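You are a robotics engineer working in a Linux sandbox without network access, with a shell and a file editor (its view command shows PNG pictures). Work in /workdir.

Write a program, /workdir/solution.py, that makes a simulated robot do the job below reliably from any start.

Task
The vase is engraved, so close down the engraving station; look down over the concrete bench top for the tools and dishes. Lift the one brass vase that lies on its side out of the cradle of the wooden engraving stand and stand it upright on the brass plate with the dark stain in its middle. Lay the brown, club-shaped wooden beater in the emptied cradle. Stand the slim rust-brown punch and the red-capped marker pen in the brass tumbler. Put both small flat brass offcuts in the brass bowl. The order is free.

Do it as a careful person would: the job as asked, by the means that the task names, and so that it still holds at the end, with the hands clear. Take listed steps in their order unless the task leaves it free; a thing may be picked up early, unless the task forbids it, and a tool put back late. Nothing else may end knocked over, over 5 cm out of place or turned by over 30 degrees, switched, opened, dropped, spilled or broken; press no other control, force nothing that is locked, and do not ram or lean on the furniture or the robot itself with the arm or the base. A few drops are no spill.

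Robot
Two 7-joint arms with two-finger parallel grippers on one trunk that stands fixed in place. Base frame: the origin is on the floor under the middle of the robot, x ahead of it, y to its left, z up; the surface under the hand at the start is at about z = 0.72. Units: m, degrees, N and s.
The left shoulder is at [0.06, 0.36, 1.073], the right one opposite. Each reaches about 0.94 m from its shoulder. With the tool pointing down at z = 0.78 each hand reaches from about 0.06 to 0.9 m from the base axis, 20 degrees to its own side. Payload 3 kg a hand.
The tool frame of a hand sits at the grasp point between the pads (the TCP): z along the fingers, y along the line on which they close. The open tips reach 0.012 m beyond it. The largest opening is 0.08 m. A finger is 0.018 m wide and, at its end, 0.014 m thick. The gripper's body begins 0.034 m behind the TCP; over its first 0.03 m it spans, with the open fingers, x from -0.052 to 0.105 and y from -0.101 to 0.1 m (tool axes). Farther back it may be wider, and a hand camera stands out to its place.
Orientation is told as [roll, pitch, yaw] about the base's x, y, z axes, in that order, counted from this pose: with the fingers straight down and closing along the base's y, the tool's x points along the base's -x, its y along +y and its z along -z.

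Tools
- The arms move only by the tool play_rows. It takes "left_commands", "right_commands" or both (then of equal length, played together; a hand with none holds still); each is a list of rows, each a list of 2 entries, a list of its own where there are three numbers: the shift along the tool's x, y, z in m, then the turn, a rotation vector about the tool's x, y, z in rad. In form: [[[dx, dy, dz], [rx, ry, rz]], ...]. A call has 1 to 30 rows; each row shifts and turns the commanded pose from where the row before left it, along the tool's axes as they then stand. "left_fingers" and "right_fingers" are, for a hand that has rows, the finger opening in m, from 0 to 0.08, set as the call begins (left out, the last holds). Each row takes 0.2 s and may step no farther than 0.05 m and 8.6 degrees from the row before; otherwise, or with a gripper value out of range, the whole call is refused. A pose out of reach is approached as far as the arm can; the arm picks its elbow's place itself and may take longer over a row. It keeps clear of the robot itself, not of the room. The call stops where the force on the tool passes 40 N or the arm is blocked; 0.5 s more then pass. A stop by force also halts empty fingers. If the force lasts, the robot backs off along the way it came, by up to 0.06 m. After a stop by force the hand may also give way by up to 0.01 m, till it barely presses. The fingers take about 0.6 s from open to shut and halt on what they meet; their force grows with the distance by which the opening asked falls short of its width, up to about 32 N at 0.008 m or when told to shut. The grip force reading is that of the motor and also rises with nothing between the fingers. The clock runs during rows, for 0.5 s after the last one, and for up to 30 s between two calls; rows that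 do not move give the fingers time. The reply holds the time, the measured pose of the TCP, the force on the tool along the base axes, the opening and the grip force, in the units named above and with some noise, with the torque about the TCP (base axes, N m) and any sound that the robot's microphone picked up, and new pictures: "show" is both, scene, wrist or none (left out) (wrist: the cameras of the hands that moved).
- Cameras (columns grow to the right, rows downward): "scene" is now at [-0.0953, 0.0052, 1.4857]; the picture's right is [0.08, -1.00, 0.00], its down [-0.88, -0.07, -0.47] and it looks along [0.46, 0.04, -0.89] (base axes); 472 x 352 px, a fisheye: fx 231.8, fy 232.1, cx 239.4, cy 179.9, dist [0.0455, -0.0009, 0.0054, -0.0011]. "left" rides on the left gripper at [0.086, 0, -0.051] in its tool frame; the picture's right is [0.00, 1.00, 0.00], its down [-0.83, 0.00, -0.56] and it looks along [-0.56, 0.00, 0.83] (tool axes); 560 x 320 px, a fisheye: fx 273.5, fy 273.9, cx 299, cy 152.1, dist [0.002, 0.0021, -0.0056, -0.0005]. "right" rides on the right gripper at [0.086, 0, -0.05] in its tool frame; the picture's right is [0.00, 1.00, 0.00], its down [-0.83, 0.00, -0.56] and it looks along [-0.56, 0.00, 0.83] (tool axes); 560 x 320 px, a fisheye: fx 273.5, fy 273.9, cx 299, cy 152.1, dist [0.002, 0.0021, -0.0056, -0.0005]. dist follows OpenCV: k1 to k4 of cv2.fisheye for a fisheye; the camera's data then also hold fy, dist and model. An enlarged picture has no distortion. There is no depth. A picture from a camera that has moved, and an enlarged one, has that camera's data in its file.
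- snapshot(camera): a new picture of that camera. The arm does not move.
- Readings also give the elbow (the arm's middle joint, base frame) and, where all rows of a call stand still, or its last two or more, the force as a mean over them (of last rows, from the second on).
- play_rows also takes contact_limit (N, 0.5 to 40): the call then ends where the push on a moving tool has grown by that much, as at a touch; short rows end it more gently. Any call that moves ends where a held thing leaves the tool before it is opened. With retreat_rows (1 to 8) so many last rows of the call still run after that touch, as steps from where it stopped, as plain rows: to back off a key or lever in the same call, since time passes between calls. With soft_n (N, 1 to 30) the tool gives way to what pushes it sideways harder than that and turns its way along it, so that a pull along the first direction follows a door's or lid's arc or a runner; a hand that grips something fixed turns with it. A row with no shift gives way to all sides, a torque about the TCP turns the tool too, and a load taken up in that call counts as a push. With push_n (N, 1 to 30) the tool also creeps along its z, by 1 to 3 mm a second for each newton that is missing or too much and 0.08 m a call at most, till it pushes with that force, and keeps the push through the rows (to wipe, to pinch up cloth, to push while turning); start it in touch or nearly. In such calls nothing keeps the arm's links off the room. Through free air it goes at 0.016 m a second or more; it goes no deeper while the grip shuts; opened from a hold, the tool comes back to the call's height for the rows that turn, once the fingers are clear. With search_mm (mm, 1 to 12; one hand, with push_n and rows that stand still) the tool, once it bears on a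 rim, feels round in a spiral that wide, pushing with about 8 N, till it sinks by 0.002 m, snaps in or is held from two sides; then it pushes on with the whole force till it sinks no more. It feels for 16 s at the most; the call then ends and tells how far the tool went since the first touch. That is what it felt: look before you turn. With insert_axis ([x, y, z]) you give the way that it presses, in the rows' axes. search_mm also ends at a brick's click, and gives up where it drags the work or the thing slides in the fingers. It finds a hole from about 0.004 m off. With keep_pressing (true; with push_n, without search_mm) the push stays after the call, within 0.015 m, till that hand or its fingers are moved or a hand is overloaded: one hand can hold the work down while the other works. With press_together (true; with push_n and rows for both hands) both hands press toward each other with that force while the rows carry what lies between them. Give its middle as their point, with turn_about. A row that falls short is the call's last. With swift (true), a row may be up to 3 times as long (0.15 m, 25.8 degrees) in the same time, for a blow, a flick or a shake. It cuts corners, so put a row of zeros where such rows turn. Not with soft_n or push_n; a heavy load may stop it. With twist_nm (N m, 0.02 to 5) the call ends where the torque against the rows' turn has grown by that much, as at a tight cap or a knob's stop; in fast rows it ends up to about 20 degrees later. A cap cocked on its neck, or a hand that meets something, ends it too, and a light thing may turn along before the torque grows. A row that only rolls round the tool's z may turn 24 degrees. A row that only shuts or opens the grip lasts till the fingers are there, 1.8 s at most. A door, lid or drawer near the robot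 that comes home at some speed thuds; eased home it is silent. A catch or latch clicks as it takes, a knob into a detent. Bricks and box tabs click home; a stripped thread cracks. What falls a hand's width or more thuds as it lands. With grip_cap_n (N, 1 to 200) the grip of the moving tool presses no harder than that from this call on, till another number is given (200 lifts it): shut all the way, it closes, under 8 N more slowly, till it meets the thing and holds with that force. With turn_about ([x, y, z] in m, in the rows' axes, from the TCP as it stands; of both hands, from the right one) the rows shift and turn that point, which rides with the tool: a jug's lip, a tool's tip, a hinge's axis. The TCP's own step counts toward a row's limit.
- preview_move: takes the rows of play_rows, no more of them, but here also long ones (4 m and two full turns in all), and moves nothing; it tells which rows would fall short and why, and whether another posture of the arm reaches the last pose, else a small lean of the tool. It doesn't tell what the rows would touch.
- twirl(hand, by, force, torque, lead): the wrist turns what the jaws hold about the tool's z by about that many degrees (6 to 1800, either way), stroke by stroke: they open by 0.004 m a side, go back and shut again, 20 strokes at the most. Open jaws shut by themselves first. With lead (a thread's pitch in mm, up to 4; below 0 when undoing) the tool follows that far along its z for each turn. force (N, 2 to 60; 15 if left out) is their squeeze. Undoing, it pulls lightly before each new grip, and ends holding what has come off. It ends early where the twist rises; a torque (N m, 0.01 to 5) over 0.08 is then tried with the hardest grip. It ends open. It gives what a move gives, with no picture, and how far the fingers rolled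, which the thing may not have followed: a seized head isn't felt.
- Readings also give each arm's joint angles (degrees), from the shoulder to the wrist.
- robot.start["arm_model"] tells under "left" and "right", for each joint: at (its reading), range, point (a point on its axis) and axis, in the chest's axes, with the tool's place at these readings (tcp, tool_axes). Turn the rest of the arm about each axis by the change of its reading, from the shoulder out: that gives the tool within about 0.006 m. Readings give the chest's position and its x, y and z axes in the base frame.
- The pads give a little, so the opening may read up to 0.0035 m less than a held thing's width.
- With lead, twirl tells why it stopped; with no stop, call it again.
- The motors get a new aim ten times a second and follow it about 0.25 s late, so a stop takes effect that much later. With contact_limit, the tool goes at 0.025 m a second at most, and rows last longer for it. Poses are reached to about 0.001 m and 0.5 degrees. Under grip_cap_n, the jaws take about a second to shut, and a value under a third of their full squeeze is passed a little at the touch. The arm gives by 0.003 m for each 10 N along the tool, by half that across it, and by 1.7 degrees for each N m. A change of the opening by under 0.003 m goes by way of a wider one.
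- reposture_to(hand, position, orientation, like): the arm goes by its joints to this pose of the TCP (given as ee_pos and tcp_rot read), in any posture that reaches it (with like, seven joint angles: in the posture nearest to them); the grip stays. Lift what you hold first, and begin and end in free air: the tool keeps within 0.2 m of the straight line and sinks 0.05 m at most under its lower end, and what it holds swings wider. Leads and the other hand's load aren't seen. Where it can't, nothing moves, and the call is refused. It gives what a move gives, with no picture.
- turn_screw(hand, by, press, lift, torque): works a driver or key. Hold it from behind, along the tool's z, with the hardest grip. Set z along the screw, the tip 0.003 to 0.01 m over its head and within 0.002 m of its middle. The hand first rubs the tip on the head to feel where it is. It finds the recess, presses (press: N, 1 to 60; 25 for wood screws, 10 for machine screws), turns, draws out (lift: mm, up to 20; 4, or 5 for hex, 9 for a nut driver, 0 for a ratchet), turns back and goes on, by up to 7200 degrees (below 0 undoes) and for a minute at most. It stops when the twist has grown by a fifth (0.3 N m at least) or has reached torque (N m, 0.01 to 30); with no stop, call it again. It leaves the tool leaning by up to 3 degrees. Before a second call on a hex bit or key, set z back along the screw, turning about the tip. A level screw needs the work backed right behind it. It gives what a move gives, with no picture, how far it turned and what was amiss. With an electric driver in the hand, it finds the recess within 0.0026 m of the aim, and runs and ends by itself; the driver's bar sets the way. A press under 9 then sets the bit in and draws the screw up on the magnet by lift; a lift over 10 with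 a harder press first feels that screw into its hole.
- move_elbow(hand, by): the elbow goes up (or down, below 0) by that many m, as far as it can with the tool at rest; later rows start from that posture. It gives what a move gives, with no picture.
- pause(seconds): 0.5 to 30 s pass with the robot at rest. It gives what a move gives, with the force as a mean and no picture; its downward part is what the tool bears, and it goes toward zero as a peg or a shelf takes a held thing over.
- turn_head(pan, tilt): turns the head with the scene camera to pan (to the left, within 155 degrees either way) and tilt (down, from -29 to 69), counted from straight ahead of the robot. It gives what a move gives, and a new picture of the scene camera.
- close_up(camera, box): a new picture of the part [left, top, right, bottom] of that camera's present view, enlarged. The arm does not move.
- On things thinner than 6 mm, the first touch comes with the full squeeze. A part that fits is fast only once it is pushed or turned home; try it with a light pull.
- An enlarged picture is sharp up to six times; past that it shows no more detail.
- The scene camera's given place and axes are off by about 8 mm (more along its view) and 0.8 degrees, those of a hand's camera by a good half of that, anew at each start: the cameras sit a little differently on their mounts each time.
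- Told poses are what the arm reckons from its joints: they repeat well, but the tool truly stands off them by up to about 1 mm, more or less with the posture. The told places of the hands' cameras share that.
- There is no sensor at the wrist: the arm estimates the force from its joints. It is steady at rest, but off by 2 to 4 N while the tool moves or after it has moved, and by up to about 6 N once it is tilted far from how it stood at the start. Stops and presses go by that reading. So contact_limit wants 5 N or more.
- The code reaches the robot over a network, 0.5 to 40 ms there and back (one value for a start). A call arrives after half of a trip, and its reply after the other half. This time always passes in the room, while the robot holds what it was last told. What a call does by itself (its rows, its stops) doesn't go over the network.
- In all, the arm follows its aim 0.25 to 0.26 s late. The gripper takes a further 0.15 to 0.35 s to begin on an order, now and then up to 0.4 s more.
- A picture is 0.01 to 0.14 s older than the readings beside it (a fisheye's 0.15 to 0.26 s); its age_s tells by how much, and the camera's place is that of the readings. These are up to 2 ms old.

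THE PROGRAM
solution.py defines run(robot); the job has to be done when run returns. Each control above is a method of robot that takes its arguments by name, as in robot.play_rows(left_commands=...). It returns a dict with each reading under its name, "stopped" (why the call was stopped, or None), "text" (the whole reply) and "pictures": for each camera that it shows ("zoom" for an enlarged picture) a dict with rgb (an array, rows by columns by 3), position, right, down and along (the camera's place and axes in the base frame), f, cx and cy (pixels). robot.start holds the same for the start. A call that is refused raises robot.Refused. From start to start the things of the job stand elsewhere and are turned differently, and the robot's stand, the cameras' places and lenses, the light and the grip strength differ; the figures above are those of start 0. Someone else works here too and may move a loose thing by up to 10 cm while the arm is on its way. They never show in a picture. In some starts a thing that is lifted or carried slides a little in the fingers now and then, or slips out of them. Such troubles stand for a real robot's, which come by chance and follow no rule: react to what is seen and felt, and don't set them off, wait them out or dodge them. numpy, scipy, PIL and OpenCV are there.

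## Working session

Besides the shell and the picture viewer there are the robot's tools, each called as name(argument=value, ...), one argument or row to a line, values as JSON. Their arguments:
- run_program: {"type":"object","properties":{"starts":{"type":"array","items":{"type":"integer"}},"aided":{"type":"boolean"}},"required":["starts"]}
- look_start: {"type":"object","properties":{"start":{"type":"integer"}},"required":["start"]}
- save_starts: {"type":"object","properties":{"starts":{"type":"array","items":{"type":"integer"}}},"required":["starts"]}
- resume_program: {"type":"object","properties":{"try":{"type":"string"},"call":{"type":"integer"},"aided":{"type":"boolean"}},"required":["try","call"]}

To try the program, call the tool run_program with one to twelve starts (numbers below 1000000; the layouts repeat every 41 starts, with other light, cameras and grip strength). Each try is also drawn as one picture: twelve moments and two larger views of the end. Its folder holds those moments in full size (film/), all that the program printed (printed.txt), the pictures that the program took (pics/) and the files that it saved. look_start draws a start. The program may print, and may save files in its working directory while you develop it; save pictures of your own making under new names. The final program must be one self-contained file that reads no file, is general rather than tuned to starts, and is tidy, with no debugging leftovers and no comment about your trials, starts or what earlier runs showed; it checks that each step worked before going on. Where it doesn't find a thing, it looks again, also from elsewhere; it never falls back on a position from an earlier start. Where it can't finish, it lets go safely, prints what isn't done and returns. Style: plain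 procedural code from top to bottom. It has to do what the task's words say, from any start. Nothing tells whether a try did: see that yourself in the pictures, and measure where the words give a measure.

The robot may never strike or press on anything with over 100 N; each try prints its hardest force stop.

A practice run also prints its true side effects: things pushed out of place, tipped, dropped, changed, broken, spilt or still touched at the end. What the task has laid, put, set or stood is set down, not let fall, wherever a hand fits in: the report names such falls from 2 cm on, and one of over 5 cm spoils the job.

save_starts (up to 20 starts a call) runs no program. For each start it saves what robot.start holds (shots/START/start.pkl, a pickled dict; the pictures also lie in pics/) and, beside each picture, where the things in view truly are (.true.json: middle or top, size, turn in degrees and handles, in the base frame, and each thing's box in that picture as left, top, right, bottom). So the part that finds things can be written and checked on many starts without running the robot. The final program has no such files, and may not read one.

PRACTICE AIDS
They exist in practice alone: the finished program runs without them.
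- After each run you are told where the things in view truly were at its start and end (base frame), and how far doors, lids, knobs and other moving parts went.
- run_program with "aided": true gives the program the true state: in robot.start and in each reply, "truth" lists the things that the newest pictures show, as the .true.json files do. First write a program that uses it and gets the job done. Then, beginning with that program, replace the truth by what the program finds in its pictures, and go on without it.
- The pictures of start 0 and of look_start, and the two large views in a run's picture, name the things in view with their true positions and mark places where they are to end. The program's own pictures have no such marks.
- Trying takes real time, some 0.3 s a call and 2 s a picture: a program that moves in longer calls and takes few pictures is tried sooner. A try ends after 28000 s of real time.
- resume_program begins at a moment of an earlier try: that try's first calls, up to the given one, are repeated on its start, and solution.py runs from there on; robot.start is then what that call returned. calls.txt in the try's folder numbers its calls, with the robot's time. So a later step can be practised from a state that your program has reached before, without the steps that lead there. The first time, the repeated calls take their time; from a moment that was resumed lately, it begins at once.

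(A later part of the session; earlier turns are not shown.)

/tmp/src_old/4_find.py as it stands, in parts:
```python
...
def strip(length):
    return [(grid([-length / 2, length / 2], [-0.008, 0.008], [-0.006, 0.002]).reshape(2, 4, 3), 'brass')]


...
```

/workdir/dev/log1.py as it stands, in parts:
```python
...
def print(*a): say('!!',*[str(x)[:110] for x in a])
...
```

```bash
cd /workdir && cmp solution.py dev/final_046.py && echo same && python tools/endcheck.py 048 358671:.376,.097,.241,-.256 706103:.45,.314,.301,-.172 846100:.381,.146,.301,-.35 649557:.447,.07,.257,-.252 891128:.224,.274,.263,-.274 419143:.456,.202,.302,-.323 806526:.408,.402,.351,-.19 854839:.35,.187,.264,-.285 491424:.259,.28,.257,-.244 833434:.394,.35,.253,-.062; ls -la /tmp/a.png
```

```text
same
-rw-r--r-- 1 agent agent 1026901 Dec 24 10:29 /tmp/a.png
```

View /tmp/a.png

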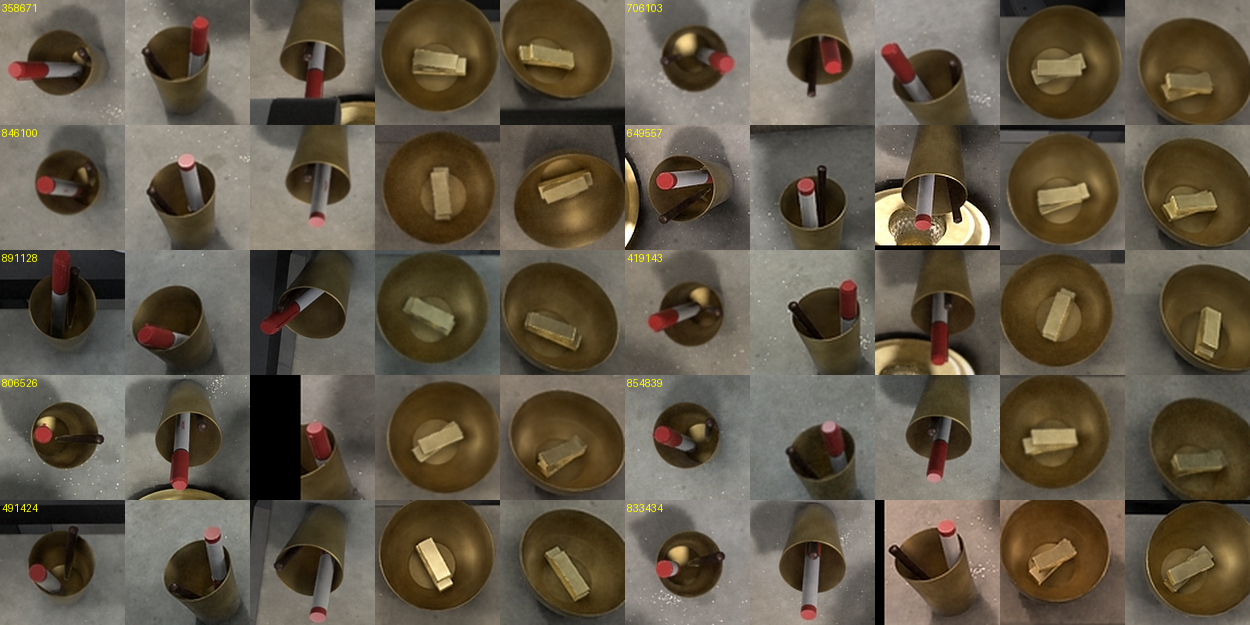

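```bash
cd /workdir && cat tools/endcheck.py; ls; wc -l solution.py; grep -n -i -E "truth|open\(|pickle|debug|start [0-9]|trial|imwrite|\.save" solution.py | head
```

```text
"""endcheck.py run 'start:tx,ty,bx,by' ...: crops of the last survey pictures round the tumbler and bowl -> /tmp/a.png"""
import sys,glob,json
import numpy as np
from PIL import Image, ImageDraw
run=sys.argv[1]; S=125
rows=[]
for a in sys.argv[2:]:
    s,v=a.split(':'); tx,ty,bx,by=map(float,v.split(','))
    fs=sorted(glob.glob(f'/workdir/runs/{run}_start{s}/pics/*_zoom.json'))[-6:-1]
    row=Image.new("RGB",(S*5,S)); k=0
    for pt,r,n in (([tx,ty,0.81],0.07,3),([bx,by,0.745],0.065,2)):
        c=[]
        for f in fs:
            j=json.load(open(f)); d=np.array(pt)-j['position']; z=d@j['along']
            u=j['cx']+j['f']*(d@j['right'])/z; w=j['cy']+j['f']*(d@j['down'])/z; h=j['f']*r/z
            im=Image.open(f[:-4]+'png').convert('RGB')
            if z>0 and 0<u<im.width and 0<w<im.height:
                c.append((-(-d[2]/np.linalg.norm(d)),im.crop((int(u-h),int(w-h),int(u+h),int(w+h))).resize((S,S),Image.LANCZOS)))
        c.sort(key=lambda t:t[0])
        for i,(_,im) in enumerate(c[:n]): row.paste(im,((k+i)*S,0))
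        k+=n
    ImageDraw.Draw(row).text((2,2),s,fill=(255,255,0)); rows.append(row)
o=Image.new("RGB",(S*10,S*((len(rows)+1)//2)))
for i,r in enumerate(rows): o.paste(r,(i%2*S*5,S*(i//2)))
o.save('/tmp/a.png')
__pycache__
dev
pics
runs
shots
solution.py
src
src_v015
src_v024
src_v026
src_v027
src_v028
src_v039
src_v042
src_v046
start0
tools
1467 solution.py
833:        trials = corners[np.arange(140) % len(corners)]
836:        trials[:, 1:4] += noise[..., :7] * dice.uniform(0, 1, (140, 1, 1)) + noise[..., 7:] * lift.clip(-3, 3)
837:        corners = np.vstack([corners, cheapest(7, route_costs(room, hand, trials, 32, opening, load)[0], trials)[1]])
```

```bash
cd /workdir && ls runs/048_start891128 runs/048_start891128/film | head -40; sed 's/S=125/S=300/; s#/tmp/a.png#/tmp/b.png#g' tools/endcheck.py | sed 's/o=Image.new("RGB",(S\*10,S\*((len(rows)+1)\/\/2)))/o=Image.new("RGB",(S*5,S*len(rows)))/; s/(i%2\*S\*5,S\*(i\/\/2))/(0,S*i)/' > /tmp/ec.py && python /tmp/ec.py 048 891128:.224,.274,.263,-.274 846100:.381,.146,.301,-.35 854839:.35,.187,.264,-.285; sed -n 825,840p solution.py
```

```text
runs/048_start891128:
calls.txt
film
film.png
pics
printed.txt
solution.py

runs/048_start891128/film:
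00_0s.png
01_43s.png
02_71s.png
03_88s.png
04_108s.png
05_159s.png
06_194s.png
07_249s.png
08_302s.png
09_355s.png
10_460s.png
11_502s.png
    p, R, _, _ = forward(hand, corners[1:4])
    lift = nudge(hand, corners[1:4], p + 0.01 * UP, R, np.zeros((3, 7)))[0] - corners[1:4]
    corners = corners[None]
    for spread in (20, 20, 15, 15, 10, 10, 8, 6, 5, 4, 3, 0):
        cost, danger, courses = route_costs(room, hand, corners, 140, opening, load)
        cost, danger, courses, corners = cheapest(5, cost, danger, courses, corners)
        if danger[0] < enough or not spread:
            return cost[0], danger[0], courses[0]
        trials = corners[np.arange(140) % len(corners)]
        noise = dice.normal(size=(140, 4, 8)) * dice.uniform(0, spread, (140, 1, 1))
        noise = noise[:, :3] * 0.7 + noise[:, 3:] * 0.7
        trials[:, 1:4] += noise[..., :7] * dice.uniform(0, 1, (140, 1, 1)) + noise[..., 7:] * lift.clip(-3, 3)
        corners = np.vstack([corners, cheapest(7, route_costs(room, hand, trials, 32, opening, load)[0], trials)[1]])


def plan_goal(room, hand, name, spot, cost, q, holds, thorough=False):
```

View /tmp/b.png

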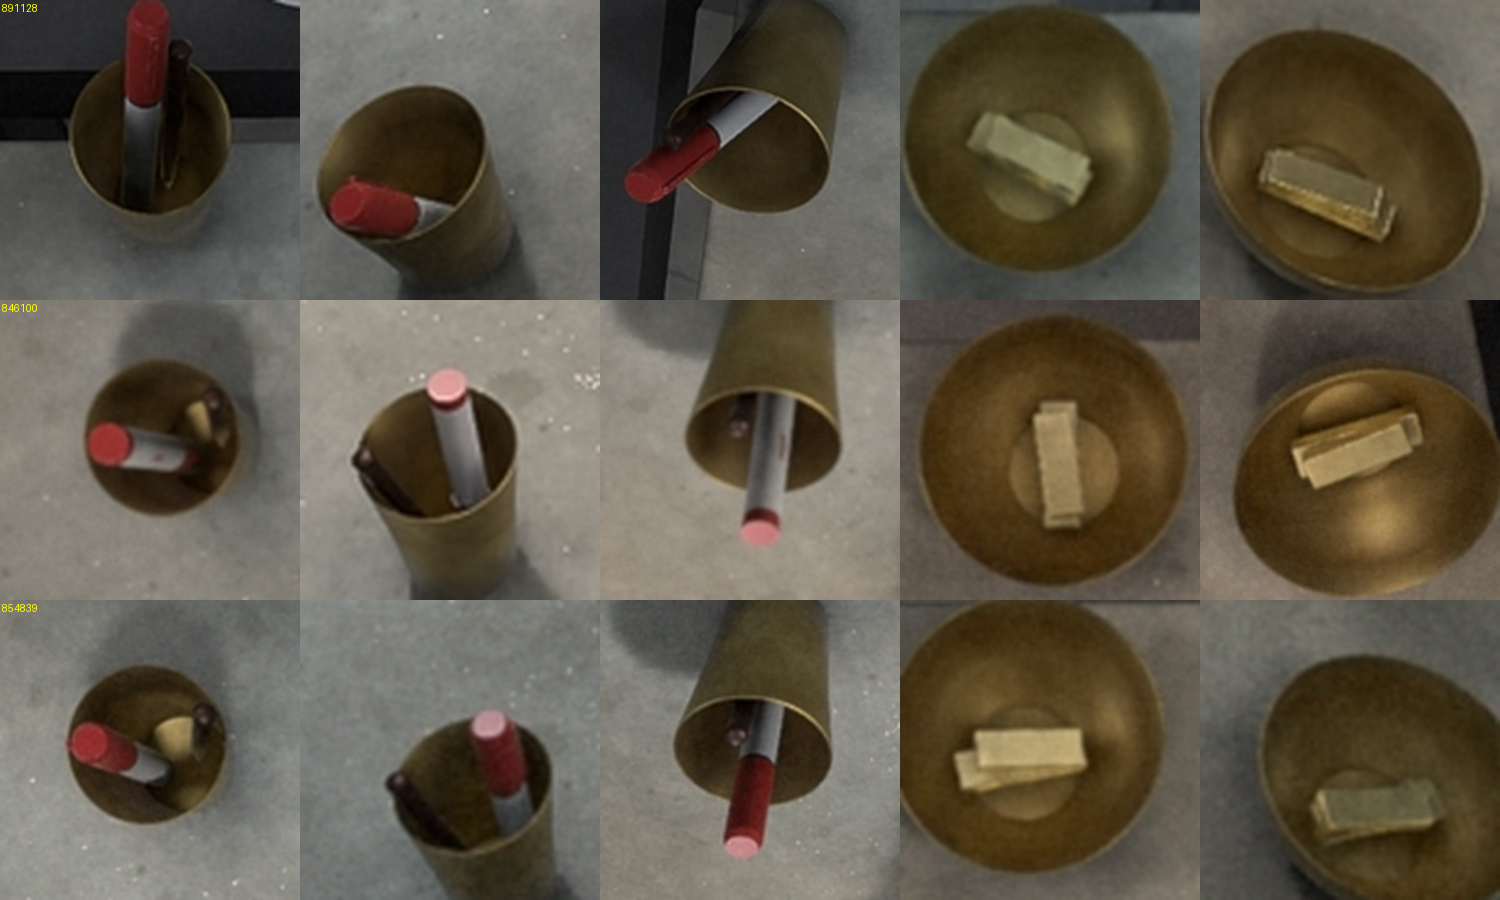

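```bash
cd /workdir && python - <<'E'
import glob
from PIL import Image, ImageDraw
ds=sorted(glob.glob('runs/048_start*'))
ims=[]
for d in ds:
    f=sorted(glob.glob(d+'/pics/*_zoom.png'))
    fs=sorted(glob.glob(d+'/film/*.png'))
    im=Image.open(fs[-1]).convert('RGB'); print(d,im.size,open(d+'/printed.txt').read().strip()[:200])
    im=im.resize((480,int(480*im.height/im.width)),Image.LANCZOS); ImageDraw.Draw(im).text((3,3),d[-6:],fill=(255,255,0)); ims.append(im)
w,h=ims[0].size
o=Image.new('RGB',(w*4,h*3))
for i,im in enumerate(ims): o.paste(im,(i%4*w,i//4*h))
o.save('/tmp/c.png')
E
for r in 046 047; do for d in runs/${r}_start*; do s=$(cat $d/printed.txt | tr '\n' '|' | cut -c1-200); [ -n "$s" ] && echo "$d $s"; done; done
```

```text
runs/048_start358671 (640, 400) 
runs/048_start419143 (640, 400) 
runs/048_start491424 (640, 400) 
runs/048_start649557 (640, 400) 
runs/048_start706103 (640, 400) 
runs/048_start806526 (640, 400) 
runs/048_start833434 (640, 400) 
runs/048_start846100 (640, 400) 
runs/048_start854839 (640, 400) 
runs/048_start891128 (640, 400) 
runs/046_start756974 the pen is not in the fingers|
runs/046_start761212 the pen is not in the fingers|
runs/046_start979495 the second offcut is not seen in its place|Not sure: the second offcut was let go at the bowl but is not seen there.|
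runs/047_start177883 the pen is not in the fingers|
runs/047_start228588 the pen is not in the fingers|
```

View /tmp/c.png

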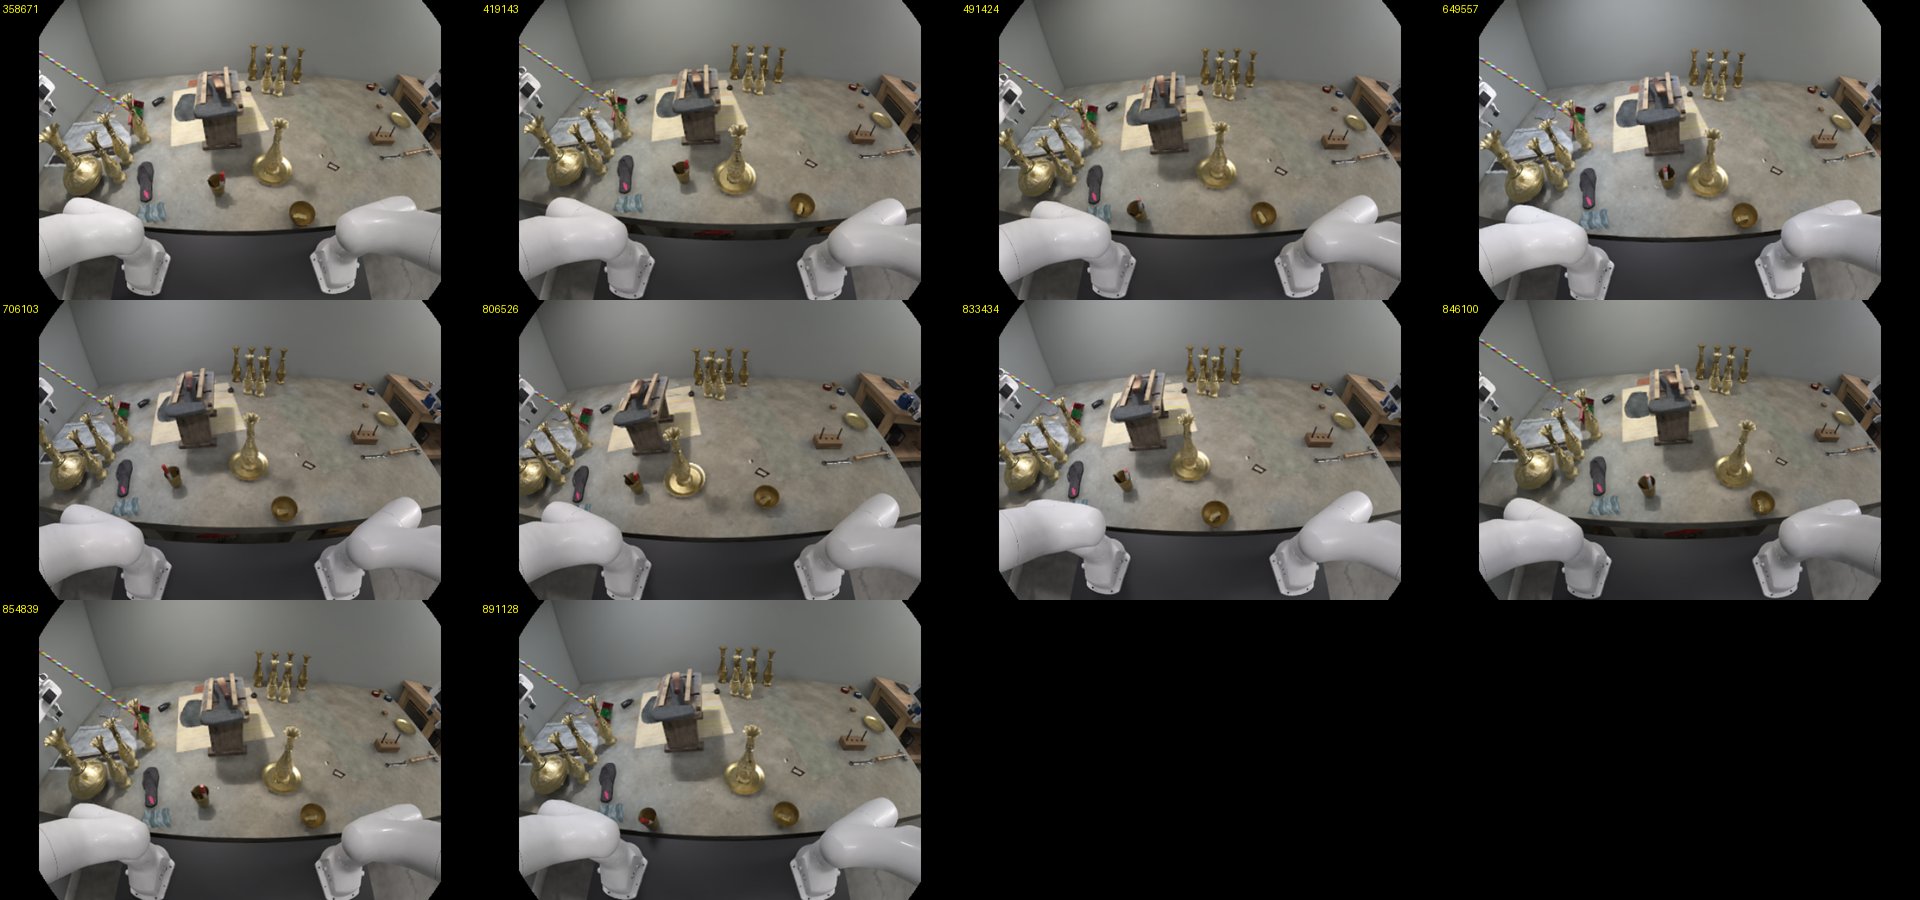

